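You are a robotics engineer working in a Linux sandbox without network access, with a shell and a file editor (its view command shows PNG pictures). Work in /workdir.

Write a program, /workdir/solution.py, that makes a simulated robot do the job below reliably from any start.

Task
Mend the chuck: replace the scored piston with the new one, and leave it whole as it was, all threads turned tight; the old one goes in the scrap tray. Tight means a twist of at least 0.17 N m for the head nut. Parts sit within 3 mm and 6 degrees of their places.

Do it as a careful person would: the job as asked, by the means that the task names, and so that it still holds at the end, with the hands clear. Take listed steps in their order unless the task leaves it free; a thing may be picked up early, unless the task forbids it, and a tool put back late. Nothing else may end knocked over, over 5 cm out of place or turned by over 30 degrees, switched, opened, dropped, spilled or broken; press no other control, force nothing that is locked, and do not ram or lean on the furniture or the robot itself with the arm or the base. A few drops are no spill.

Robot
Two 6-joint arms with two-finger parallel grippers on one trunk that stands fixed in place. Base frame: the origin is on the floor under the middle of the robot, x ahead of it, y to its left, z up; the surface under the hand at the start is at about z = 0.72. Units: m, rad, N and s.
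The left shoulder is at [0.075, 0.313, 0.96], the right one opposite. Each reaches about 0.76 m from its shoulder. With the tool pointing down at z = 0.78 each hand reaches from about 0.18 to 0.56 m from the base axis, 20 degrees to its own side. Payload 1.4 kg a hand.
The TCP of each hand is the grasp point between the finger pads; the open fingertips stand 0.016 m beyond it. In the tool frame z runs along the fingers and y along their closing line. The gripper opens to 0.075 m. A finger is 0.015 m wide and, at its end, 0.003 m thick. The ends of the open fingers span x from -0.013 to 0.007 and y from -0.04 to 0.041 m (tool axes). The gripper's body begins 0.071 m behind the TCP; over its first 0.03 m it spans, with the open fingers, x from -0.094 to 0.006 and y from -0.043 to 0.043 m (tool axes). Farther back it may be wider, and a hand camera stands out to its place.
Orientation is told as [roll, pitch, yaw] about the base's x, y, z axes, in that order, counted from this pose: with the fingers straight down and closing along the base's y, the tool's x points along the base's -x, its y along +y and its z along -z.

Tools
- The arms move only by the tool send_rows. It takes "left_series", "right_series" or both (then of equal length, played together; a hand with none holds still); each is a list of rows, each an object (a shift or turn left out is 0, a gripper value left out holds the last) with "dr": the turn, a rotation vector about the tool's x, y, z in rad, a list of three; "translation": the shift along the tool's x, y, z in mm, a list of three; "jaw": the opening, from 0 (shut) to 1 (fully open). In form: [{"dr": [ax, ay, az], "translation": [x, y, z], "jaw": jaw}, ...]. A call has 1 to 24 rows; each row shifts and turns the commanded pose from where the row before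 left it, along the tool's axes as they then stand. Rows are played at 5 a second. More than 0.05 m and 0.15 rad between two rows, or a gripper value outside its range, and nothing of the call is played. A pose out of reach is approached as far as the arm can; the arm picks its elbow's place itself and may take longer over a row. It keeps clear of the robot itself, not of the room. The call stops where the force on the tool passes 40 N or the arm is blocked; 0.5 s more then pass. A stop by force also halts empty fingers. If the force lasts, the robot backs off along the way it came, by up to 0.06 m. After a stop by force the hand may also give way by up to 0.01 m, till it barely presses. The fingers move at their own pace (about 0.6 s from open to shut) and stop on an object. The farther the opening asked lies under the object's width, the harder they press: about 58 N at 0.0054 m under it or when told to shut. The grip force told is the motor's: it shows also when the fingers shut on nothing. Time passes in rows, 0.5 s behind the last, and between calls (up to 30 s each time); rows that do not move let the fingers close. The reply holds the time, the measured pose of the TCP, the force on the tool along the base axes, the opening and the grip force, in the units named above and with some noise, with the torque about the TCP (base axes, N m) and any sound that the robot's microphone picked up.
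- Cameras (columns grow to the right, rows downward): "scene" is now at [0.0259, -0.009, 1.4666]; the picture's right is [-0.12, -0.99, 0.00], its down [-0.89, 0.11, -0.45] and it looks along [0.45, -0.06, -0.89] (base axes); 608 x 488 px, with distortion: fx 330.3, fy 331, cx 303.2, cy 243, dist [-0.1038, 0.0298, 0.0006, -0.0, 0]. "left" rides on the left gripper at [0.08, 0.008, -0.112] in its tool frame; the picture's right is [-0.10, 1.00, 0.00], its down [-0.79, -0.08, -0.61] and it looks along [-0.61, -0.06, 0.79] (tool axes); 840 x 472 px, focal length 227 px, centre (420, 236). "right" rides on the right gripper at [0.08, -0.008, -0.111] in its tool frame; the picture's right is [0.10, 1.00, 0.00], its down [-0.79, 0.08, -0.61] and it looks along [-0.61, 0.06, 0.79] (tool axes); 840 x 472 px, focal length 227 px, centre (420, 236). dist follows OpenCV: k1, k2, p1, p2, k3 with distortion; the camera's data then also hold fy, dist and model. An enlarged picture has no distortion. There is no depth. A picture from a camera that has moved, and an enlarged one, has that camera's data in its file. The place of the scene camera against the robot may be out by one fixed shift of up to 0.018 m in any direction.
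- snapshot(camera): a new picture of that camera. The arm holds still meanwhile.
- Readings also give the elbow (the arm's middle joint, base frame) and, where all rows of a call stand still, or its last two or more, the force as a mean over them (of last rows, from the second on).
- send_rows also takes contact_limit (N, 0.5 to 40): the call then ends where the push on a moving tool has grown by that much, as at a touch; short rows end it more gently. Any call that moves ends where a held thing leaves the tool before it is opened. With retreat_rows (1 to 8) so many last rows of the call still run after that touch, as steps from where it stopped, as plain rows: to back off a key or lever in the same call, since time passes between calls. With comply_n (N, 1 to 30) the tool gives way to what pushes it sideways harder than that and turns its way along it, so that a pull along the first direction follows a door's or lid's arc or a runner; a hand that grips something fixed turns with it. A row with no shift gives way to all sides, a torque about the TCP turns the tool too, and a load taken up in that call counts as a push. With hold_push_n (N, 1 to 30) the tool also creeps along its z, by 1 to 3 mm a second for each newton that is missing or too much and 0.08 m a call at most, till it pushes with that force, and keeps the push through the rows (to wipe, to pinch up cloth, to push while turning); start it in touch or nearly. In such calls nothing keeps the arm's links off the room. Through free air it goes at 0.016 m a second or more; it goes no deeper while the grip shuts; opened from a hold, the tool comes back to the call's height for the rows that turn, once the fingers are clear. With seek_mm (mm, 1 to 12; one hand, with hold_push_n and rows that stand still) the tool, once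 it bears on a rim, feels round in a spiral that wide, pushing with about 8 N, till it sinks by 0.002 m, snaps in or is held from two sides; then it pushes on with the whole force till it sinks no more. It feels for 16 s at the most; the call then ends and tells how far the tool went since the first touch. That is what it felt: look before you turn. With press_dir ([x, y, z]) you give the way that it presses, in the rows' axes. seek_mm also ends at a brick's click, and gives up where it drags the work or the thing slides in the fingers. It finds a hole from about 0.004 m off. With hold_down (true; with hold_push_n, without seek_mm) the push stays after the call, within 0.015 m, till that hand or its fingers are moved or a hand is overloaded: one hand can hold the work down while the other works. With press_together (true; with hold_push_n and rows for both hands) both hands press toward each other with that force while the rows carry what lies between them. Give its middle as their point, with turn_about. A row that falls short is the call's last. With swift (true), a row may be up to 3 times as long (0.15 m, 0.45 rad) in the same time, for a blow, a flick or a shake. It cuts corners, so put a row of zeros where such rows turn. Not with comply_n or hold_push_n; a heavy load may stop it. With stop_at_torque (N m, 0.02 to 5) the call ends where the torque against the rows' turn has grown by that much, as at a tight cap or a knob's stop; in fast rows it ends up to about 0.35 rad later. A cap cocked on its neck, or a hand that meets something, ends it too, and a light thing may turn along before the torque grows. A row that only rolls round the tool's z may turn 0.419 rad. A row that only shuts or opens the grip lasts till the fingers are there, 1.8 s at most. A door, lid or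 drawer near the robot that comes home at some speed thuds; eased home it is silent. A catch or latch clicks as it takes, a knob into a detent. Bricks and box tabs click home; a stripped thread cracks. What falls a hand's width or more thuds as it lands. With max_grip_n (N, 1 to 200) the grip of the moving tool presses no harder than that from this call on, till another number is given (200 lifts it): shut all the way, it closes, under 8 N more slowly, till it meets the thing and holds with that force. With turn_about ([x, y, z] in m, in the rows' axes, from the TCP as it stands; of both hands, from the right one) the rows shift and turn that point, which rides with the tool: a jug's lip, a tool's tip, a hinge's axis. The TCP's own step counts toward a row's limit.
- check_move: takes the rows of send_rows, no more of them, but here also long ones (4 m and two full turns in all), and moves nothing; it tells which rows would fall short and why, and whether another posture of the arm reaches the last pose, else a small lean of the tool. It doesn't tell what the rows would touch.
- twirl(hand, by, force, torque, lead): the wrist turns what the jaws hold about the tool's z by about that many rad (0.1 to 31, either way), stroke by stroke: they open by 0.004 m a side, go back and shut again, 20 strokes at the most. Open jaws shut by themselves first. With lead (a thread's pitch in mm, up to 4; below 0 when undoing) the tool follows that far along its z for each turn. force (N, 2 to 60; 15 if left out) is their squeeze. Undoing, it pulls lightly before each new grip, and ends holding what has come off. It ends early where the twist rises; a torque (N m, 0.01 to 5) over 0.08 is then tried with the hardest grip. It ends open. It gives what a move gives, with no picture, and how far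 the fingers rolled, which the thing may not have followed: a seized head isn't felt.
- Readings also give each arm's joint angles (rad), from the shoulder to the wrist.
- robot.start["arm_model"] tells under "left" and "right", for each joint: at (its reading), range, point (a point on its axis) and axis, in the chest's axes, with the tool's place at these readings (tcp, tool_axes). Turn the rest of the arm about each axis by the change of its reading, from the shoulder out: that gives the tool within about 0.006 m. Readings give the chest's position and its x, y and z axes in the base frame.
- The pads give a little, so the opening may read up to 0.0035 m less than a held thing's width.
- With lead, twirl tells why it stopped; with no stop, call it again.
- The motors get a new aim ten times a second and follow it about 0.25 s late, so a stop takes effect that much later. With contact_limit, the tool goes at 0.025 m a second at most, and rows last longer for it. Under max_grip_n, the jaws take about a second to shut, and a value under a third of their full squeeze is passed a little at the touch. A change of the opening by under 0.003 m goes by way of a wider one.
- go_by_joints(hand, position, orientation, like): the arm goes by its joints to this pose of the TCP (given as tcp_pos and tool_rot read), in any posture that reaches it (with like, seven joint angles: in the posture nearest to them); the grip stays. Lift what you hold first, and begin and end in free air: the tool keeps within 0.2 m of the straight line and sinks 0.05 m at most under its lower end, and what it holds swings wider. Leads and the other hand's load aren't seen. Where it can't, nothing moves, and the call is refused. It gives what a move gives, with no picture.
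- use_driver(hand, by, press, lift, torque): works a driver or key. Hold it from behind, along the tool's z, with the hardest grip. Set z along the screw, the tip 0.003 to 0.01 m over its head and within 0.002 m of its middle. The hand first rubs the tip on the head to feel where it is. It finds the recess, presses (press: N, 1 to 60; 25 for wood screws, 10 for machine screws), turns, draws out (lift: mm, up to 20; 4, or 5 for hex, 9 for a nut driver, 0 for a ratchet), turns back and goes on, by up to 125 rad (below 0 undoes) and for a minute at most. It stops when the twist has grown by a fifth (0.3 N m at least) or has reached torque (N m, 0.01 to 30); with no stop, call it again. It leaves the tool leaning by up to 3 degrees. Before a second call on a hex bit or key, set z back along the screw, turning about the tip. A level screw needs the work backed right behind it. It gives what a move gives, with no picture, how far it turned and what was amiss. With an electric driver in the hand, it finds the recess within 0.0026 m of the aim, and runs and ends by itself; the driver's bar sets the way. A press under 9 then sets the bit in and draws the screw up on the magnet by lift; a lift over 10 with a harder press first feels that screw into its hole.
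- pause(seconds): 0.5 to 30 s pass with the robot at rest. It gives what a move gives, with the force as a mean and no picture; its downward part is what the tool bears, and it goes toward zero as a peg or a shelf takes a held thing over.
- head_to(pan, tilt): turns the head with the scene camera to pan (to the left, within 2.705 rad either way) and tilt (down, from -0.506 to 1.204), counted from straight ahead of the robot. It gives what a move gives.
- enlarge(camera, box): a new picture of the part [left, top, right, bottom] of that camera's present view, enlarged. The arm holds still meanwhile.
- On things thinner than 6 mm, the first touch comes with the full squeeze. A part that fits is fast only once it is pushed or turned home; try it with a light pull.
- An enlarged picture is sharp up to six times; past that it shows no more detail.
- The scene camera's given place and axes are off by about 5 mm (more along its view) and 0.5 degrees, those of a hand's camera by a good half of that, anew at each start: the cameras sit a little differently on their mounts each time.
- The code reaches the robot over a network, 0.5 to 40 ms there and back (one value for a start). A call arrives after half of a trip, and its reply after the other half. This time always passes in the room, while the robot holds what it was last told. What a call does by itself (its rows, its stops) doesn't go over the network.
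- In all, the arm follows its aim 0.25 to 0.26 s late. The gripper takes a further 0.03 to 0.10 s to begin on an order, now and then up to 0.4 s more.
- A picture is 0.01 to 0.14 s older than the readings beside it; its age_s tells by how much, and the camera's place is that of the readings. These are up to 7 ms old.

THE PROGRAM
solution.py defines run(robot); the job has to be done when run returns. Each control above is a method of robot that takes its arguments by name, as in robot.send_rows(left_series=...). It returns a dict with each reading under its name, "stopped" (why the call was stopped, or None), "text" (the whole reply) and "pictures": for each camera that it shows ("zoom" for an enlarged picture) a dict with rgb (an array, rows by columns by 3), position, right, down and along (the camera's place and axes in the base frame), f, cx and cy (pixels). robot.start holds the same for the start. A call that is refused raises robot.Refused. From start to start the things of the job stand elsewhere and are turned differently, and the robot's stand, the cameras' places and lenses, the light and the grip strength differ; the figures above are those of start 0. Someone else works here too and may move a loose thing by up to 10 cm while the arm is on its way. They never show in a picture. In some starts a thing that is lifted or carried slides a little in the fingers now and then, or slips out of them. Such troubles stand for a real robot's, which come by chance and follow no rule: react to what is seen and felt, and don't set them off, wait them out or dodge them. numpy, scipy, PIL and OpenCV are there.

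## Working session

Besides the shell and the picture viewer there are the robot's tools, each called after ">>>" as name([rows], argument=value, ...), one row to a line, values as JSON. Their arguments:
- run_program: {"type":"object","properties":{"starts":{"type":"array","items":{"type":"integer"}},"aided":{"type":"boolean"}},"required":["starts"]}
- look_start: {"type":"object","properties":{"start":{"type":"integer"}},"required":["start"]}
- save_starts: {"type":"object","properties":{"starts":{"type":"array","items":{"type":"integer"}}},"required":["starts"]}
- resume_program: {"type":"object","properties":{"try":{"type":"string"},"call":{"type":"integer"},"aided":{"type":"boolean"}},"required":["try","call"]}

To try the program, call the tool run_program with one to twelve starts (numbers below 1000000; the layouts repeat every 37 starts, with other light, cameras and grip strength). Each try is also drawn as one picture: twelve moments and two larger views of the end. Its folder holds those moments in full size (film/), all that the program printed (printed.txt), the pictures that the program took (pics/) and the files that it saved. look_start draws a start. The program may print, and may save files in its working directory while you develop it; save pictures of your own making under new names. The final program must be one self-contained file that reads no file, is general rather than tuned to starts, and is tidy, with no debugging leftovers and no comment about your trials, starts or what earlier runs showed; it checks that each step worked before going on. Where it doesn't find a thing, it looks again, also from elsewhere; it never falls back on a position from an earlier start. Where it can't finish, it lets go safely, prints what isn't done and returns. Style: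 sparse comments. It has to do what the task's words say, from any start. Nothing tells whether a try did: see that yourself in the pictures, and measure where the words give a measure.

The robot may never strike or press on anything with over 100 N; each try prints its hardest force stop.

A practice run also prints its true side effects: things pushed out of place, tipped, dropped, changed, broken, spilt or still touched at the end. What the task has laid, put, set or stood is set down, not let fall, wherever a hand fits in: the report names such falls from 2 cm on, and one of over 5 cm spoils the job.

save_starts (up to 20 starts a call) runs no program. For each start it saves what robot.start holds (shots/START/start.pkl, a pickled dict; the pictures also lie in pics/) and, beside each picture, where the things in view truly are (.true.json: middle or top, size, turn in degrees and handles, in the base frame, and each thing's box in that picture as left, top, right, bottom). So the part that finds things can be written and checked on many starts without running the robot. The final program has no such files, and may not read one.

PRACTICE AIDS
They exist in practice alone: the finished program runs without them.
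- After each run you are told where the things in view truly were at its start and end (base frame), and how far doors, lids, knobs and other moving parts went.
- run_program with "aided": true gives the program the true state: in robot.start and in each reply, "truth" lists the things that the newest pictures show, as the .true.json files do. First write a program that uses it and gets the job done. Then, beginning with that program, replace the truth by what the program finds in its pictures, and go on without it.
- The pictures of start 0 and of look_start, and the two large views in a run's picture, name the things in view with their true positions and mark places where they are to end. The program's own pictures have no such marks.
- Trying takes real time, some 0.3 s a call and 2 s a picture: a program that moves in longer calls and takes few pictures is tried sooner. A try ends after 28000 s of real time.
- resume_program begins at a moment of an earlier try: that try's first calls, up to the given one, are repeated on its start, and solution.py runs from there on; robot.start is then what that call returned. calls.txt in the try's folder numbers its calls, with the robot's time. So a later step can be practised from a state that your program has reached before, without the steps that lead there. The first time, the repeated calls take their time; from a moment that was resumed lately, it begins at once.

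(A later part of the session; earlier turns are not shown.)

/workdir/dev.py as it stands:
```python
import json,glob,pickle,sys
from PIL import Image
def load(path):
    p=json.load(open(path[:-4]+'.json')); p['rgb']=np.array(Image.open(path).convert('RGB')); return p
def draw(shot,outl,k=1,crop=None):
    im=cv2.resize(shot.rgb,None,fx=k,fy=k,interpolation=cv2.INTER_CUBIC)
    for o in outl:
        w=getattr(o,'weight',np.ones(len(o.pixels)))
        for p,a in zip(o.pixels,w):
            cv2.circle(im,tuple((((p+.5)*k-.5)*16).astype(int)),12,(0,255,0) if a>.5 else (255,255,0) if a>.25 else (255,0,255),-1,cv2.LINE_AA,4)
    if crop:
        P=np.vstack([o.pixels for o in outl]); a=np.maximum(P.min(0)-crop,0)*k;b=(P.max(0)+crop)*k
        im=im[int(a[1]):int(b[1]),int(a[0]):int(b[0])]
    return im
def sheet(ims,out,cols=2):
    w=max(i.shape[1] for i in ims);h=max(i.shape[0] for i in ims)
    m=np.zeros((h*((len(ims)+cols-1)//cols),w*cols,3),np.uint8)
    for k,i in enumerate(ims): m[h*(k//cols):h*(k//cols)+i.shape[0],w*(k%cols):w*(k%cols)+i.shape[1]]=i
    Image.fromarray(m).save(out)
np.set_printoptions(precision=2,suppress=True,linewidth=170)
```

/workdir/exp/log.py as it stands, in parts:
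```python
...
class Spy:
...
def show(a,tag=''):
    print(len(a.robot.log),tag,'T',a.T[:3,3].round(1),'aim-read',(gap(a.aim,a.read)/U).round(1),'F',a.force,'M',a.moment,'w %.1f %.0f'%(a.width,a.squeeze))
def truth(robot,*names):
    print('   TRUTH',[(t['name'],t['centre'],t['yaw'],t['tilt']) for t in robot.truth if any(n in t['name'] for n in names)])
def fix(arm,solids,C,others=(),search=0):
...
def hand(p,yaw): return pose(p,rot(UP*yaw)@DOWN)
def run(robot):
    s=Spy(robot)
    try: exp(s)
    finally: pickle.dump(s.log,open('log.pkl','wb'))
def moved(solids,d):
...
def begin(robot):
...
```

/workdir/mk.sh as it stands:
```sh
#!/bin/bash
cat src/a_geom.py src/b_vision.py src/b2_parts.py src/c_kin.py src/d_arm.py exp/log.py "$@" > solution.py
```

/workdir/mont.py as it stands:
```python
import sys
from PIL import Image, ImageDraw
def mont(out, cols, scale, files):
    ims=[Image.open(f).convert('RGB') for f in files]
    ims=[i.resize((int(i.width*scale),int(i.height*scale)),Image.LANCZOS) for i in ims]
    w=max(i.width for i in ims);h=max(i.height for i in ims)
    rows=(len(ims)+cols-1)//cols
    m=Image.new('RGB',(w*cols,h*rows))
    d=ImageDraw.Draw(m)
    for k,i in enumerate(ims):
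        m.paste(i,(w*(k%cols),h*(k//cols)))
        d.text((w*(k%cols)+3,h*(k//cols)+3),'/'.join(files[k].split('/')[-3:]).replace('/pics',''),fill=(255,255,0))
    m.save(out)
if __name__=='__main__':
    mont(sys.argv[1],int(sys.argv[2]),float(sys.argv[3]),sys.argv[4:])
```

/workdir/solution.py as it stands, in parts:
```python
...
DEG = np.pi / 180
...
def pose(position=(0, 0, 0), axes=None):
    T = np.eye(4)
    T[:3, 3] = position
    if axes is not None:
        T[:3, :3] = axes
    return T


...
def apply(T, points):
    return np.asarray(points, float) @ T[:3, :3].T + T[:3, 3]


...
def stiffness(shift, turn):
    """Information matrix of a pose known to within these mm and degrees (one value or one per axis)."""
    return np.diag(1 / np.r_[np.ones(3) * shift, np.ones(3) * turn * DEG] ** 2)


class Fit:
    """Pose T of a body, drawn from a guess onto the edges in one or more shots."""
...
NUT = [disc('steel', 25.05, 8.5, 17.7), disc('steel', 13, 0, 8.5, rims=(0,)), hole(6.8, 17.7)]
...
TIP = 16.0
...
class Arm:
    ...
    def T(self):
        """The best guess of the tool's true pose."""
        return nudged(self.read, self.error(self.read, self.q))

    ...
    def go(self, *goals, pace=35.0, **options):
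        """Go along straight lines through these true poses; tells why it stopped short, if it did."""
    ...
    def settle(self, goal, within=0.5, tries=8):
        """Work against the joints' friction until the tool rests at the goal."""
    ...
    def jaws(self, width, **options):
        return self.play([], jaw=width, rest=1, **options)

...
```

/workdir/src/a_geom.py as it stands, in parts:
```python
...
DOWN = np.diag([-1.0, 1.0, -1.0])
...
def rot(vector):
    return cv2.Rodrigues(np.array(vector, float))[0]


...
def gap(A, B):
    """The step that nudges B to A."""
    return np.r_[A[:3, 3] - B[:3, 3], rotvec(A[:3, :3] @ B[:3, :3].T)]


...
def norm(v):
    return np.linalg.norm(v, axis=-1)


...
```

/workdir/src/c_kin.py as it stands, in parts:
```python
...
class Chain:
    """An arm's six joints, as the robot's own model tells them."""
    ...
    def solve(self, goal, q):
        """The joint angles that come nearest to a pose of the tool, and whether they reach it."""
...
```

```bash
cd /workdir; cat > exp/e5.py <<'E'
def see(a,shot,solids,guess,others,prior=None,search=0,tag=''):
    f=Fit([shot],solids,guess,stiffness(3,(3,3,.01)) if prior is None else prior,others,search=search)
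    print('  see',tag,'%.2f %d'%(f.score,f.count),f.T[:3,3],f.T[:2,2]/DEG); return f
def exp(robot):
    a,C,y0,W=begin(robot); W=W[:-3]
    lo,hi=y0-1.9,y0+1.24
    g=hand(apply(C,(-45,0,140)),lo); a.go(g,jaw=34); fix(a,W,C); a.settle(g); s=fix(a,W,C)
    N=C@pose((-45,0,97)); z=817
    for k in range(14):
        g=hand([*N[:2,3],z+10+TIP],lo); a.go(g,pace=8); a.settle(g,.8); s=fix(a,W,C); f=see(a,s,NUT,pose([*N[:2,3],z]),[(W,C)]); truth(robot,'nut')
        a.jaws(0); show(a,'shut')
        a.go(*[hand([*N[:2,3],z+10+TIP+.75*t],lo+(hi-lo)*t) for t in np.linspace(0,1,9)[1:]]); show(a,'turned')
        s=fix(a,W,C); f=see(a,s,NUT,pose([*N[:2,3],z+.75]),[(W,C)]); z=f.T[2,3]; truth(robot,'nut')
        if z>826: break
        a.jaws(33); show(a,'open')
        a.go(*[hand([*N[:2,3],z+11+TIP],hi-(hi-lo)*t) for t in np.linspace(0,1,9)[1:]]); show(a,'back')
E
./mk.sh exp/e5.py; sed -i 's/^def run(robot):\n    s=Spy//' solution.py; python3 - <<'E'
s=open('/workdir/exp/log.py').read()
s=s.replace("""    s=Spy(robot)
    try: exp(s)
    finally: pickle.dump(s.log,open('log.pkl','wb'))""","""    import sys
    s=Spy(robot); old=sys.stdout; sys.stdout=open('out.txt','w',buffering=1)
    try: exp(s)
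    finally: pickle.dump(s.log,open('log.pkl','wb')); sys.stdout=old""")
open('/workdir/exp/log.py','w').write(s)
E
./mk.sh exp/e5.py
```

```text
(no output)
```

>>> run_program(starts=[0], aided=true)

```text
start 0: the program ran to its end; ended at 233 s after 147 calls; force stops 0; side effects: service nut is still touched; picture: runs/008_start0/film.png
truly, at the start (base frame, m): new piston middle [0.276, -0.257, 0.742], turned -57.0 degrees; head gasket middle [0.435, 0.178, 0.788], turned -90.0 degrees; jaw head middle [0.435, 0.178, 0.808], turned -90.0 degrees; head nut middle [0.435, 0.223, 0.826], turned -90.0 degrees; head nut middle [0.435, 0.133, 0.826], turned -90.0 degrees; scrap tray top [0.453, -0.068, 0.724], turned 18.0 degrees; scrap tray middle [0.453, -0.068, 0.732], turned 18.0 degrees; blue piston tray middle [0.365, -0.272, 0.725], turned -90.0 degrees; spray bottle middle [0.55, 0.6, 1.035], turned -20.0 degrees; sponge middle [0.47, 0.77, 0.916]; leaflet middle [0.661, -0.014, 0.853], turned -91.0 degrees
truly, at the end (base frame, m): new piston middle [0.276, -0.257, 0.742], turned -57.0 degrees; head gasket middle [0.435, 0.178, 0.788], turned -90.0 degrees; jaw head middle [0.435, 0.178, 0.808], turned -90.0 degrees; head nut middle [0.416, 0.221, 0.828], turned -6.0 degrees; head nut middle [0.435, 0.133, 0.826], turned -90.0 degrees; scored piston middle [0.435, 0.178, 0.788], turned -90.0 degrees; scrap tray top [0.453, -0.068, 0.724], turned 18.0 degrees; scrap tray middle [0.453, -0.068, 0.732], turned 18.0 degrees; blue piston tray middle [0.365, -0.272, 0.725], turned -90.0 degrees; leaflet middle [0.661, -0.014, 0.853], turned -91.0 degrees; spray bottle middle [0.55, 0.6, 1.035], turned -20.0 degrees
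```

```bash
cd /workdir; tail -n +8 runs/008*/out.txt | grep -v fix | cut -c1-130 | sed 's/, (.head nut., .0.435, 0.133.*//' | head -90
```

```text
  see  0.77 91 [435.13 223.18 817.82] [-0.27  1.7 ]
   TRUTH [('head nut', [0.435, 0.223, 0.826], -90.0, 0)
22 shut T [435.3 223.2 843.9] aim-read [-0.5 -0.2 -2.9  0.   0.5 -0. ] F [ 0.4 -0.2  1.3] M [0.03 0.03 0.03] w 23.2 58
23 turned T [435.6 222.6 843.7] aim-read [-0.9 -1.1  0.1 -0.7  0.2  0.3] F [ 3.3 -1.8  3.4] M [ 0.36  0.13 -0.02] w 23.2 58
  see  0.65 62 [435.3  224.38 815.9 ] [ 0.34 -1.69]
   TRUTH [('head nut', [0.435, 0.223, 0.826], 89.0, 0)
25 open T [434.1 222.5 843.4] aim-read [-0.1 -0.8  0.8 -0.8 -0.   0.1] F [ 2.  -0.1  0.2] M [ 0.03  0.01 -0.06] w 33.2 0
26 back T [434.9 227.3 840.8] aim-read [ 0.5 -2.   2.2 -0.1 -0.3 -0.5] F [ 3.5 -0.3  0.4] M [0.02 0.06 0.06] w 33.2 0
  see  0.74 91 [435.04 223.02 818.02] [0.22 2.01]
   TRUTH [('head nut', [0.435, 0.223, 0.826], 89.0, 0)
32 shut T [434.8 222.4 843. ] aim-read [ 0.6 -1.   1.   0.  -0.1 -0.1] F [-0.2 -0.1  0.2] M [0.02 0.06 0.02] w 23.2 58
33 turned T [435.6 223.4 843.1] aim-read [-0.9 -2.3 -0.4 -0.7  0.   0.5] F [ 4.4 -0.7 -0.2] M [-0.16 -0.23 -0.09] w 23.2 58
  see  0.67 59 [435.59 224.14 816.54] [-0.52 -1.43]
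   TRUTH [('head nut', [0.435, 0.223, 0.827], -93.0, 0)
35 open T [434.1 224.3 842.2] aim-read [ 0.4 -2.1  0.5 -0.7  0.1  0.5] F [ 2.1  0.1 -0.7] M [ 0.05  0.04 -0.04] w 33.2 0
36 back T [435.3 225.8 842.9] aim-read [ 0.  -1.3  0.8 -0.3 -0.1 -0.4] F [ 7.8 -2.1 -0.7] M [-0.04  0.11  0.09] w 33.2 0
  see  0.76 91 [434.9  223.17 818.68] [0.55 1.58]
   TRUTH [('head nut', [0.435, 0.223, 0.827], -92.0, 0)
40 shut T [435.1 223.4 842.6] aim-read [ 0.3 -1.4  0.2 -0.2 -0.1 -0.2] F [3.  0.5 0.2] M [-0.01 -0.03 -0.01] w 23.2 58
41 turned T [435.  222.7 843. ] aim-read [-0.5 -2.   0.4 -0.7  0.3  0.3] F [ 8.9 -0.8  0.9] M [ 0.1   0.44 -0.08] w 23.2 58
  see  0.68 60 [435.37 224.09 817.13] [-0.38 -1.13]
   TRUTH [('head nut', [0.435, 0.223, 0.827], 87.0, 0)
43 open T [434.9 223.6 842.5] aim-read [-0.3 -1.9  0.7 -0.8  0.2  0.4] F [-0.8  0.7  0.1] M [-0.03 -0.01 -0.03] w 33.2 0
44 back T [434.5 227.  842.9] aim-read [ 0.9 -2.4  1.3 -0.1 -0.4 -0.3] F [-0.8  0.1 -0.4] M [ 0.04 -0.06  0.04] w 33.2 0
  see  0.77 91 [434.89 223.13 819.16] [0.67 1.76]
   TRUTH [('head nut', [0.435, 0.223, 0.827], 88.0, 0)
55 shut T [434.7 222.3 844.1] aim-read [ 0.2  0.2 -1.7  0.   0.2  0. ] F [-0.9  0.7 -0.6] M [0.13 0.17 0.05] w 23.2 58
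56 turned T [434.7 223.1 844.3] aim-read [ 0.3 -0.5 -0.3 -0.5  0.1  0.9] F [ 1.1  0.8 -4.4] M [-0.06 -0.45 -0.11] w 23.2 58
  see  0.68 60 [435.46 224.09 817.68] [-0.34 -1.29]
   TRUTH [('head nut', [0.435, 0.223, 0.828], -94.0, 0)
58 open T [434.9 225.1 843.2] aim-read [ 0.7 -1.5  0.7 -0.5 -0.1  0.3] F [-0.7 -0.2  0.1] M [ 0.05  0.   -0.05] w 33.2 0
59 back T [435.4 228.2 843.4] aim-read [ 0.1 -2.9  1.3  0.1 -0.1 -0.4] F [ 4.3 -1.2 -0.8] M [0.06 0.05 0.07] w 33.2 0
  see  0.75 91 [435.13 223.17 819.88] [0.09 1.65]
   TRUTH [('head nut', [0.435, 0.223, 0.828], -94.0, 0)
69 shut T [434.8 222.9 843.8] aim-read [ 0.5 -0.7  0.8  0.1 -0.3  0. ] F [-0.7 -0.4  0. ] M [0.16 0.05 0.03] w 23.2 58
70 turned T [434.9 224.2 843.8] aim-read [ 0.  -1.3  0.7 -0.3  0.   0.3] F [-5.9 -1.3 -0.4] M [ 0.15 -0.01 -0.11] w 23.2 59
  see  0.68 59 [435.39 224.1  818.17] [-0.21 -1.36]
   TRUTH [('head nut', [0.435, 0.223, 0.828], 86.0, 0)
72 open T [435.3 224.  844.2] aim-read [ 0.  -0.8  0.7 -0.3  0.1  0.4] F [-0.2 -0.3 -0.2] M [0. 0. 0.] w 33.2 0
73 back T [434.1 227.  844.1] aim-read [ 1.1 -3.2  1.  -0.2 -0.3 -0.5] F [ 1.  -0.5 -1. ] M [ 0.04 -0.04  0.08] w 33.2 0
  see  0.74 90 [435.16 223.18 820.38] [0.09 1.8 ]
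   TRUTH [('head nut', [0.435, 0.223, 0.828], 86.0, 0)
81 shut T [435.4 222.3 845.6] aim-read [ 0.3 -1.7 -1.   0.1  0.1 -0.1] F [-1.   0.2  0.1] M [-0.06 -0.07 -0.02] w 23.2 58
82 turned T [435.3 223.5 845.8] aim-read [-0.6 -2.6 -0.8 -0.6  0.2  0.3] F [ 5.9 -1.4  1.2] M [ 0.05  0.19 -0.09] w 23.2 58
  see  0.67 59 [435.33 223.86 818.78] [-0.49 -0.8 ]
   TRUTH [('head nut', [0.435, 0.223, 0.829], -95.0, 0)
84 open T [434.9 223.4 845.4] aim-read [-0.3 -2.3 -0.6 -0.6  0.2  0.4] F [0.5 0.1 0.7] M [ 0.03  0.   -0.01] w 33.2 0
85 back T [435.3 227.4 845. ] aim-read [ 0.2 -2.1  0.8 -0.1 -0.2 -0.3] F [ 4.  -1.2 -0.3] M [0.04 0.05 0.03] w 33.2 0
  see  0.73 91 [435.03 223.26 821.05] [0.47 1.99]
   TRUTH [('head nut', [0.435, 0.223, 0.829], -95.0, 0)
89 shut T [434.9 223.  844. ] aim-read [-0.2 -1.7  0.6 -0.2 -0.  -0.2] F [ 2.1  0.  -0.2] M [-0.05  0.2   0.02] w 23.2 58
90 turned T [435.1 223.5 844.6] aim-read [-0.4 -2.3  0.9 -0.5 -0.2  0.8] F [ 3.   0.5 -0.3] M [ 0.01 -0.38 -0.05] w 23.2 58
  see  0.65 60 [435.38 224.1  819.15] [-0.15 -1.19]
   TRUTH [('head nut', [0.435, 0.223, 0.829], 84.0, 0)
92 open T [434.2 223.4 843.9] aim-read [ 0.6 -1.7  1.5 -0.6 -0.1  0.3] F [ 2.2 -0.8 -0.2] M [ 0.09 -0.02 -0.03] w 33.2 0
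93 back T [435.9 224.9 845.2] aim-read [-0.6 -0.4  1.  -0.3 -0.2 -0.3] F [ 8.1 -1.8 -0.7] M [0.   0.07 0.09] w 33.2 0
  see  0.70 91 [434.92 223.12 821.35] [0.67 1.94]
   TRUTH [('head nut', [0.435, 0.223, 0.829], 85.0, 0)
97 shut T [434.9 223.1 844.5] aim-read [ 0.9 -0.7  1.5 -0.  -0.3  0. ] F [ 0.8 -0.5  0.2] M [-0.02 -0.02  0.02] w 23.2 58
98 turned T [435.1 222.7 845.1] aim-read [-0.6 -1.9  1.  -0.7  0.4  0.2] F [ 8.  -0.8  0.5] M [-0.02  0.33 -0.1 ] w 23.2 58
  see  0.66 58 [435.37 224.09 819.74] [-0.26 -1.16]
   TRUTH [('head nut', [0.435, 0.223, 0.83], -95.0, 0)
100 open T [434.9 224.2 844.6] aim-read [-0.3 -2.   1.4 -0.9  0.3  0.3] F [-0.1 -0.2  0.6] M [-0.02  0.   -0.02] w 33.2 0
101 back T [435.3 225.4 846. ] aim-read [ 0.  -0.9  0.8 -0.2 -0.2 -0.2] F [ 4.4 -1.4 -0.3] M [0.07 0.   0.08] w 33.2 0
  see  0.72 91 [435.04 223.19 821.87] [0.17 1.69]
   TRUTH [('head nut', [0.435, 0.223, 0.83], -94.0, 0)
106 shut T [435.  222.8 845.3] aim-read [ 0.7 -1.2  0.8 -0.1 -0.1  0.1] F [ 0.7 -0.9 -0.4] M [0.06 0.07 0.  ] w 23.2 58
107 turned T [435.2 223.3 845.9] aim-read [-0.4 -1.4  0.8 -0.6  0.2  0.4] F [ 5.4 -0.4 -0.6] M [ 0.03  0.14 -0.11] w 23.2 58
  see  0.67 60 [435.27 224.1  820.3 ] [-0.2  -1.25]
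   TRUTH [('head nut', [0.435, 0.223, 0.83], 85.0, 0)
109 open T [434.9 223.6 845.7] aim-read [-0.2 -0.9  1.  -0.6  0.2  0.4] F [ 3.3  0.7 -0.8] M [ 0.07 -0.01  0.  ] w 33.2 0
110 back T [435.9 224.9 847.3] aim-read [-0.7 -0.6  0.1 -0.1  0.3 -0.1] F [ 9.3 -2.1 -0.4] M [-0.04  0.16  0.07] w 33.2 0
  see  0.73 91 [435.26 223.51 822.89] [0.06 1.41]
   TRUTH [('head nut', [0.435, 0.223, 0.83], 86.0, 0)
114 shut T [434.8 222.2 847.2] aim-read [-0.1 -0.9 -1.1 -0.1  0.2  0.1] F [-0.9 -0.3 -0.6] M [-0.03 -0.19  0.02] w 23.2 58
115 turned T [435.2 223.3 847.3] aim-read [-0.5 -1.8 -0.2 -0.9 -0.1  0.9] F [-1.6  1.8  0.1] M [-0.18 -0.54 -0.05] w 23.2 57
  see  0.68 60 [435.42 224.22 820.39] [-0.   -1.43]
   TRUTH [('head nut', [0.435, 0.223, 0.831], -95.0, 0)
117 open T [435.3 222.7 847.2] aim-read [-0.4 -0.4  0.1 -0.3  0.   0.9] F [ 2.6 -0.3  0.2] M [ 0.13  0.05 -0.05] w 33.2 0
118 back T [435.7 225.6 846.7] aim-read [-0.3 -0.7  0.7  0.1  0.1 -0.2] F [ 4.9 -1.8 -0.2] M [0.08 0.04 0.06] w 33.2 0
  see  0.71 91 [435.03 223.35 823.04] [0.59 1.55]
   TRUTH [('head nut', [0.435, 0.223, 0.831], -95.0, 0)
121 shut T [435.1 223.5 846.4] aim-read [-0.2 -0.3 -0.1  0.1  0.1  0. ] F [ 2.2 -0.3  0.8] M [-0.01  0.08  0.07] w 23.2 57
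122 turned T [434.6 221.3 846.3] aim-read [-0.  -0.4  0.8 -0.5  0.   0.9] F [5.1 0.6 2.1] M [-0.07  0.14 -0.13] w 23.2 58
  see  0.64 60 [435.36 224.17 821.01] [-0.16 -0.94]
   TRUTH [('head nut', [0.435, 0.223, 0.831], 84.0, 0)
124 open T [435.1 223.8 847. ] aim-read [-0.1 -1.3  0.6 -0.5 -0.1  0.8] F [ 0.4 -0.4  0.9] M [ 0.02 -0.01  0.  ] w 33.2 0
125 back T [435.6 225.2 848.3] aim-read [-0.2 -0.2 -0.2 -0.2  0.1  0.1] F [ 6.1 -1.4 -0.9] M [-0.08  0.13  0.07] w 33.2 0
  see  0.73 91 [435.04 223.42 823.61] [0.65 1.56]
   TRUTH [('head nut', [0.435, 0.223, 0.831], 83.0, 0)
```

```bash
cd /workdir; tail -n 24 runs/008*/out.txt | cut -c1-150 | sed 's/, (.head nut., .0.435, 0.133.*//' ; python3 mont.py pics/a.png 3 0.8 $(ls runs/008*/pics/*zoom.png | tail -6)
```

```text
  see  0.66 60 [435.43 224.17 821.42] [-0.4 -1. ]
   TRUTH [('head nut', [0.435, 0.223, 0.832], -97.0, 0)
132 open T [435.5 223.4 847.1] aim-read [-0.4 -2.4  0.8 -0.8  0.1  0.4] F [ 3.3 -0.1  0.1] M [ 0.11  0.02 -0.01] w 33.2 0
133 back T [435.7 225.2 848.2] aim-read [-0.2  0.   0.3 -0.1  0.3 -0.2] F [ 3.  -1.4  0. ] M [0.06 0.01 0.08] w 33.2 0
  fix 0.68 473 [-0.27 -0.3   0.    0.06 -0.03  0.01]
  see  0.72 91 [435.26 223.49 824.22] [-0.01  1.66]
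   TRUTH [('head nut', [0.435, 0.223, 0.832], -97.0, 0)
136 shut T [434.9 222.5 847.6] aim-read [-0.3 -0.1 -0.2 -0.   0.1  0. ] F [ 3.3 -0.1 -0.8] M [-0.02  0.04  0.03] w 23.2 58
137 turned T [436.5 219.2 849.9] aim-read [-1.9  2.2 -1.8  0.3  0.4  0.7] F [ 5.3 -0.6  0.7] M [ 0.06 -0.01 -0.03] w 23.2 58
  fix 0.68 512 [-0.3  -0.64 -0.1  -0.24  0.08 -0.06]
  see  0.65 60 [436.71 219.34 823.4 ] [-0.53 -1.29]
   TRUTH [('head nut', [0.436, 0.218, 0.834], 82.0, 1)
139 open T [435.5 219.1 848.8] aim-read [-1.1  2.  -0.7  0.2  0.2  0.6] F [ 1.7 -1.4  0.6] M [ 0.01 -0.02 -0.03] w 33.2 0
140 back T [434.8 224.2 849.8] aim-read [ 0.4 -0.1  0.6  0.1 -0.  -0.1] F [ 4.4 -1.7  0. ] M [0.05 0.   0.07] w 33.2 0
  fix 0.68 472 [ 0.14 -0.01 -0.21  0.03  0.07 -0.06]
  see  0.25 91 [433.13 221.08 822.38] [ 2.   -0.65]
   TRUTH [('head nut', [0.43, 0.213, 0.828], 51.0, 22)
143 shut T [436.  225.7 853.3] aim-read [-1.  -2.7 -4.  -0.7  0.5  0.1] F [0.9 0.1 0.4] M [0.07 0.06 0.04] w 0.0 42
144 turned T [433.5 220.  851.4] aim-read [ 1.1  1.4 -1.3 -0.3  0.2  0.8] F [-1.1  0.4 -0.4] M [ 0.   -0.04 -0.05] w 0.0 42
  fix 0.69 499 [ 0.36  0.42  0.04 -0.35 -0.01  0.11]
  see  0.11 50 [435.35 223.49 823.76] [1.36 0.31]
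   TRUTH [('head nut', [0.422, 0.213, 0.826], 28.0, 0)
146 open T [434.  220.6 851.5] aim-read [ 1.   1.2 -1.3 -0.2  0.1  0.8] F [-0.9  0.2  0.6] M [-0.01  0.   -0.02] w 32.9 0
147 back T [434.9 224.5 851.8] aim-read [ 0.4  0.1 -1.1 -0.1  0.3  0. ] F [ 7.8 -1.9  0.5] M [-0.04  0.15  0.07] w 32.9 0
```

View /workdir/pics/a.png

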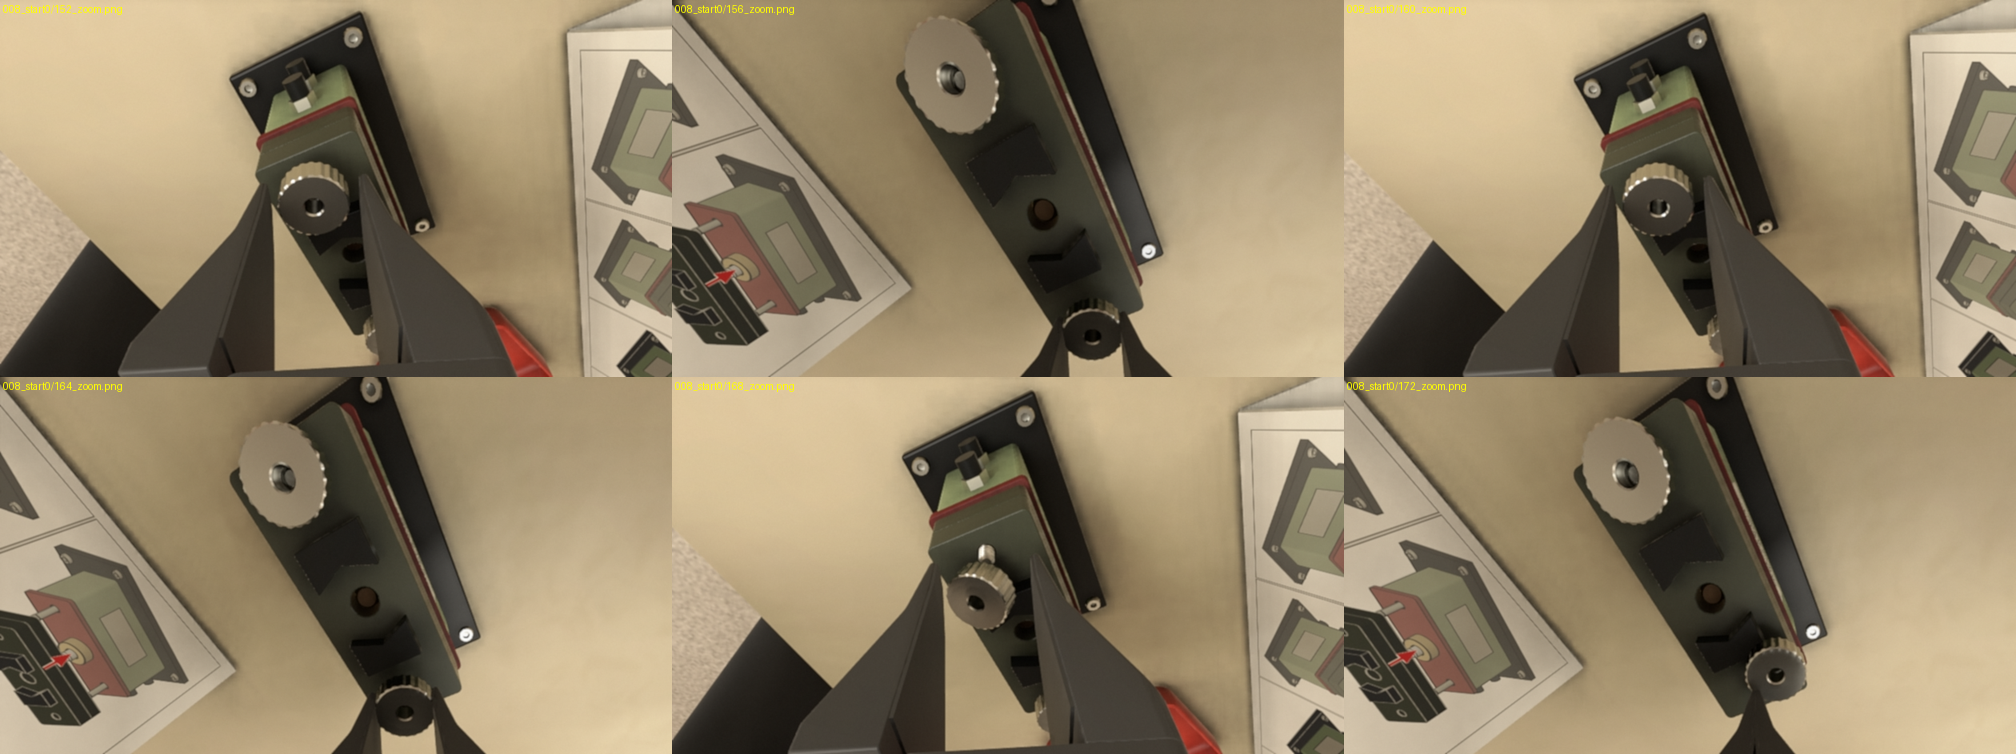

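```bash
cd /workdir; cat > t5.py <<'E'
for f in ['src/a_geom.py','src/b_vision.py','src/c_kin.py','dev.py']: exec(open(f).read())
def toolpose(r,h): return pose(np.array(r[h+'_tcp_pos'])*1000,Rotation.from_euler('xyz',r[h+'_tool_rot']).as_matrix()@DOWN)
for d in sorted(glob.glob('runs/006*'))+['runs/004_start0']:
    st=pickle.load(open('shots/%s/start.pkl'%d.split('start')[1],'rb')); h='right' if d.endswith('t1') else 'left'
    ch=Chain(st,h); L=pickle.load(open(d+'/log.pkl','rb')); aim=toolpose(st,h); q=ch.at; E=[];S=[];V=[]
    for l in L:
        if l[1]!='send_rows': continue
        qs=[q]
        for row in l[2][h+'_series']:
            aim=aim@pose(row['translation'],rot(row.get('dr',[0,0,0]))); q=ch.solve(aim,q)[0]
            if norm(q-qs[-1])>1e-3: qs.append(q)
        qr=ch.solve(toolpose(l[3],h),q)[0]; E.append((q-qr)/DEG); V.append((qs[-1]-qs[-2])/DEG if len(qs)>1 else np.zeros(6))
    E=np.array(E);V=np.array(V)
    print(d,[ '%.2f/%.2f(%.2f)'%(E[V[:,j]>.1,j].mean(),E[V[:,j]<-.1,j].mean(),E[V[:,j]>.1,j].std()) for j in range(6)])
    if d.endswith('6_start4'):
        for e,v in list(zip(E,V))[:34]: print('  ',v,e)
E
python3 t5.py
```

```text
runs/006_start0 ['0.06/-0.24(0.09)', '0.17/-0.46(0.19)', '0.34/-0.03(0.18)', '0.12/-0.35(0.17)', '0.21/-0.30(0.17)', '0.13/-0.30(0.13)']
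runs/006_start1 ['9.07/9.54(2.43)', '13.85/11.51(3.39)', '-21.74/-25.25(3.37)', '9.76/8.87(2.66)', '5.47/3.92(3.24)', '14.95/15.49(2.11)']
runs/006_start23 ['0.91/1.42(1.71)', '13.64/13.94(13.91)', '-25.25/-28.01(3.60)', '12.94/10.18(1.80)', '2.74/1.86(1.52)', '5.36/3.35(2.94)']
runs/006_start4 ['-0.00/-0.24(0.13)', '0.16/-0.36(0.22)', '0.22/-0.18(0.30)', '0.25/-0.10(0.28)', '0.17/-0.33(0.15)', '0.09/-0.31(0.16)']
   [ 4.69 -1.32  1.31 -0.04  0.29  4.62] [-0.   -0.72  0.16  0.2  -0.03 -0.  ]
   [ 0.45  0.28  5.72 -6.    0.    0.45] [ 0.12 -0.36  0.69 -0.29  0.11  0.01]
   [0. 0. 0. 0. 0. 0.] [-0.01 -0.29  0.59 -0.27  0.11 -0.01]
   [0. 0. 0. 0. 0. 0.] [ 0.06 -0.41  0.55 -0.33  0.17 -0.06]
   [0. 0. 0. 0. 0. 0.] [ 0.08 -0.4   0.54 -0.33  0.17 -0.04]
   [0. 0. 0. 0. 0. 0.] [ 0.08 -0.4   0.54 -0.33  0.17 -0.04]
   [0. 0. 0. 0. 0. 0.] [ 0.04 -0.39  0.53 -0.33  0.17 -0.13]
   [-1.07  6.3  -8.7   3.05 -1.1  -1.09] [-0.24  0.69 -0.81  0.44 -0.15 -0.41]
   [ 1.54 -2.4   2.62 -1.02  2.4  -5.44] [-0.06 -0.47  0.14  0.    0.05 -0.27]
   [ 3.22 -2.64  3.64 -1.84 -0.97 -3.71] [-0.07 -0.18  0.   -0.19 -0.29 -0.36]
   [-0.28 -4.42  4.79  0.68 -0.47 -7.26] [-0.4  -0.07  0.17  0.07 -0.31 -0.63]
   [ 0.92 -1.2   1.02 -2.39 -1.16 -3.99] [-0.03 -0.64  0.6  -0.36 -0.32 -0.48]
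   [ 0.51  2.81 -2.35  1.49  2.23 -4.81] [ 0.06  0.09 -0.19  0.2   0.16 -0.17]
   [-4.79 -3.27  2.29 -0.89 -1.22 -9.97] [-0.03 -0.04 -0.14 -0.11 -0.38 -0.21]
   [-0.21  2.42 -1.65  1.88  0.12  4.85] [-0.15  0.21 -0.41  0.44  0.07  0.26]
   [ 2.96  4.22 -5.07  1.62 -0.92  8.2 ] [-0.12 -0.1   0.19  0.34 -0.43  0.06]
   [-2.14  0.85 -0.55 -1.    2.17  4.88] [-0.23 -0.06  0.01 -0.08  0.4   0.16]
   [ 2.11 -3.32  2.14  1.95 -1.85  9.14] [-0.15 -0.64  0.35  0.62 -0.32  0.  ]
   [-1.94  3.85 -5.9   0.85 -1.08  3.36] [-0.18  0.35 -0.38  0.62 -0.12  0.05]
   [-4.72 -1.52  2.51 -0.56  0.24  0.56] [-0.15 -0.59 -0.06  0.55 -0.03 -0.19]
   [ 0.21 -1.05  1.19 -0.96 -0.65  7.31] [-0.2  -0.52 -0.34  0.44 -0.19 -0.14]
   [ 1.42  2.97 -3.43  1.87  1.76  6.71] [-0.01  0.41 -0.69  0.74  0.15  0.24]
   [ 0.9  -2.03  1.44 -0.7   0.23  7.93] [ 0.16 -0.24 -0.15 -0.12  0.24  0.13]
   [-4.26 -2.49  5.66 -4.06 -2.02  2.92] [-0.27 -0.31  0.07 -0.21 -0.26  0.08]
   [ 5.24 -1.42  1.13  1.87  0.62  0.19] [ 0.43  0.07  0.31 -0.29  0.32  0.33]
   [-2.49  2.26 -2.01  0.09 -0.3  -8.5 ] [-0.21  0.11  0.11 -0.35 -0.32 -0.11]
   [ 0.16  0.93 -2.09  0.89 -0.61 -5.83] [-0.07  0.31  0.03  0.12 -0.33 -0.47]
   [ 4.87 -3.19  4.12 -1.05  1.95  4.85] [-0.04 -0.8   1.07 -0.58  0.43  0.25]
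   [-0.57  2.39 -2.83  0.44 -0.   -0.57] [-0.23  0.03  0.5  -0.37  0.2  -0.12]
   [ 0.15 -0.6   0.7  -0.1  -0.    0.15] [-0.1  -0.28  0.42 -0.39  0.18  0.07]
   [ 0.62 -2.41  2.74 -0.33  0.    0.62] [-0.02 -0.57  0.58 -0.37  0.21  0.09]
   [-0.15  0.6  -0.69  0.09 -0.   -0.15] [-0.36  0.3  -0.29 -0.09  0.14 -0.36]
   [-2.33 -0.57  0.65 -0.08 -0.   -2.33] [-0.28 -0.25  0.07 -0.02  0.16 -0.28]
   [ 0.58  0.15 -0.18  0.02  0.    0.58] [-0.    0.19 -0.4   0.07  0.15  0.23]
runs/006_start5 ['0.23/0.16(0.29)', '5.18/3.92(0.86)', '-7.51/-9.15(1.04)', '4.51/3.27(1.34)', '0.42/-0.10(0.15)', '0.37/-0.05(0.40)']
runs/006_start9 ['0.13/-0.09(0.10)', '0.46/-0.36(0.24)', '0.11/-0.42(0.33)', '0.36/-0.11(0.25)', '0.32/-0.21(0.18)', '0.30/-0.14(0.17)']
runs/004_start0 ['0.09/-0.05(0.13)', '0.09/-0.29(0.19)', '0.07/-0.21(0.23)', '0.14/-0.14(0.17)', 'nan/0.02(nan)', '0.11/-0.14(0.13)']/workdir/t5.py:14: RuntimeWarning: Mean of empty slice.
  print(d,[ '%.2f/%.2f(%.2f)'%(E[V[:,j]>.1,j].mean(),E[V[:,j]<-.1,j].mean(),E[V[:,j]>.1,j].std()) for j in range(6)])
numpy/_core/_methods.py:144: RuntimeWarning: invalid value encountered in scalar divide
  ret = ret.dtype.type(ret / rcount)
numpy/_core/_methods.py:222: RuntimeWarning: Degrees of freedom <= 0 for slice
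  ret = _var(a, axis=axis, dtype=dtype, out=out, ddof=ddof,
numpy/_core/_methods.py:180: RuntimeWarning: invalid value encountered in divide
  arrmean = um.true_divide(arrmean, div, out=arrmean,
numpy/_core/_methods.py:214: RuntimeWarning: invalid value encountered in scalar divide
  ret = ret.dtype.type(ret / rcount)
```

```bash
cd /workdir; cat > t5.py <<'E'
for f in ['src/a_geom.py','src/b_vision.py','src/c_kin.py','dev.py']: exec(open(f).read())
U=np.array([1,1,1,DEG,DEG,DEG])
def toolpose(r,h): return pose(np.array(r[h+'_tcp_pos'])*1000,Rotation.from_euler('xyz',r[h+'_tool_rot']).as_matrix()@DOWN)
for d in ['runs/006_start%d'%k for k in(1,5,23)]:
    st=pickle.load(open('shots/%s/start.pkl'%d.split('start')[1],'rb')); h='right' if d.endswith('t1') else 'left'
    ch=Chain(st,h); L=pickle.load(open(d+'/log.pkl','rb')); aim=toolpose(st,h); q=ch.at
    print(d,min(l[3][h+'_joint angles'][3] for l in L if l[1]=='send_rows')/DEG)
    for l in L:
        if l[1]!='send_rows': continue
        qs=[]
        for row in l[2][h+'_series']:
            aim=aim@pose(row['translation'],rot(row.get('dr',[0,0,0]))); q,ok=ch.solve(aim,q); qs.append(q[2]/DEG if ok else -1)
        g=gap(aim,toolpose(l[3],h))/U
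        extra=[x for x in l[3]['text'].split('\n') if not x.startswith(('left_','right_','t:','chest','head pan','left joints','right joints','taken'))]
        if norm(g[:3])>5 or extra:
            print(l[0],g,np.array(qs).round(),np.array(l[3][h+'_joint angles'])/DEG,extra); aim=toolpose(l[3],h)
E
python3 t5.py
```

```text
runs/006_start1 57.926033087726225
1 [ 33.76  62.74   1.1   -0.24   0.71 -12.8 ] [91. 86. 81. 75. 69. 61. -1. -1. -1.] [23.49 34.21  0.   57.93 87.2  90.01 55.69] ['right hand out of reach, approached as far as the arm can: row 7 (row 7: joint 4 at its end (1 is at the shoulder); short by 0.016 m and 0.052 rad)']
30 [-0.22 18.76  2.86 -5.74 -6.07 10.08] [83. 84. 86. 87. 87. 87.] [28.88 31.23  0.   84.63 64.29 96.09 -9.  ] ['right hand out of reach, approached as far as the arm can: row 3 (row 3: the arm would meet the other arm; short by 0.006 m and 0.105 rad)']
55 [-0.01 -2.08  4.55  0.28  0.59 -0.22] [85. 84. 84. 83. 83. 83.] [17.59 35.7   0.   84.11 62.4  82.79 59.59] []
58 [-0.8   0.2  -6.9  -0.75  0.52  0.12] [84. 84. 84.] [17.3  34.78  0.   84.22 62.62 82.28 59.42] []
runs/006_start5 54.71746943499362
1 [15.3  -4.5   1.2   0.4   0.69  0.29] [95. 88. 80. 71. 61. -1.] [ 9.22 34.38  0.   57.58 87.32 89.73  8.88] ['left hand out of reach, approached as far as the arm can: row 6 (row 6: joint 4 at its end (1 is at the shoulder); short by 0.018 m and 0.0 rad)']
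2 [ 4.9  -1.06  1.25 -0.18 -0.97  0.06] [68. 77. 84. 90.] [ 9.91 27.9   0.   90.99 61.31 89.73  9.63] []
24 [-3.29  0.85 -4.74  0.24  0.95 -0.73] [85. 82. 79. 75. 75. 75.] [  20.4    39.3     0.     74.08   69.61   90.41 -104.22] []
26 [ 2.79  0.92  5.13 -0.25 -0.96  0.79] [76. 77. 78. 78. 78.] [ 15.93  38.5    0.    78.32  60.68  93.22 -94.71] []
32 [-1.7  -4.6  -2.38 -0.21  0.78 -0.34] [83. 79. 74. 74. 74.] [  8.48  41.6    0.    73.91  68.01  91.9  -38.1 ] []
40 [ 2.39  3.29  3.99  0.6  -0.7   0.21] [78. 86. 93. 93. 93.] [-1.72 28.07  0.   93.28 55.29 87.89 35.81] []
44 [-0.99  2.51 -5.18 -0.08  1.15  0.12] [84. 76. 65. 65. 65.] [ 1.89 42.4   0.   66.   70.99 94.31 81.59] []
46 [-1.58 -3.94  5.58 -0.73 -1.22 -0.78] [76. 84. 91. 91. 91.] [ 2.18 26.99  0.   89.9  59.47 89.9  62.62] []
48 [-1.8   1.67 -4.78  0.17  1.18  0.21] [85. 79. 72. 65. 55. 55. 55.] [-0.97 49.68  0.   56.09 69.1  82.62 29.39] []
52 [ 2.14  4.74  1.1   0.15 -1.07  0.19] [71. 83.] [ 9.91 35.52  0.   81.88 62.8  89.9   9.91] []
60 [-1.   -5.4  -2.2   0.11  0.86  0.  ] [83. 82. 82. 82. 82. 82.] [ 9.11 34.49  0.   82.91 61.88 89.9   9.22] []
65 [-0.34  3.15  4.   -0.11 -0.57 -0.29] [81.] [ 9.51 34.89  0.   80.5  64.52 89.9   9.8 ] []
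68 [ 1.05 -0.55 -6.3   0.11  0.4   0.  ] [84.] [ 9.51 35.18  0.   84.11 60.28 89.9   9.68] []
69 [-0.11 -0.05  5.9   0.   -0.29  0.11] [84. 83. 83. 82. 82. 82.] [ 9.51 35.01  0.   82.91 61.82 89.9   9.68] []
75 [-1.2  -2.1  -4.5   0.29  0.23  0.17] [83. 83. 83.] [ 9.11 34.61  0.   82.39 62.28 89.61  9.  ] []
runs/006_start23 58.097920426265475
1 [ 62.7  -23.4    0.7    0.4    0.29  -0.06] [77. 66. -1. -1. -1.] [28.42 33.98  0.   58.1  87.49 89.73 28.42] ['left hand out of reach, approached as far as the arm can: row 3 (row 3: joint 4 at its end (1 is at the shoulder); short by 0.008 m and 0.0 rad)']
30 [ -9.56 -15.98  -2.85   2.51  -2.31   4.07] [-1 -1 -1 -1 -1 -1] [ 43.89  32.72   0.    84.8   59.7   98.32 -28.3 ] ['left hand out of reach, approached as far as the arm can: row 4 (row 4: the arm would meet the other arm; short by 0.016 m and 0.087 rad)']
34 [-1.97  3.69  4.85 -0.35  0.61  0.46] [-1 -1 -1 -1 -1] [23.61 29.91  0.   84.68 65.09 83.08 -6.47] []
68 [ 1.4  -1.91 -5.87  0.1   0.14 -0.03] [-1] [25.61 37.59  0.   80.39 62.11 87.09 21.2 ] []
69 [ 0.39 -0.16  5.68 -0.14 -0.28 -0.05] [-1 -1 -1 -1 -1 -1] [25.5  37.59  0.   79.01 63.88 87.09 21.08] []
75 [-1.6   1.3  -4.7   0.7   0.12 -0.02] [-1 -1 -1] [25.32 37.3   0.   78.38 64.29 86.52 21.03] []
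78 [ 1.4  -0.3   4.9  -0.23 -0.73 -0.22] [-1 -1 -1] [25.32 37.99  0.   78.5  64.29 86.4  21.08] []
```

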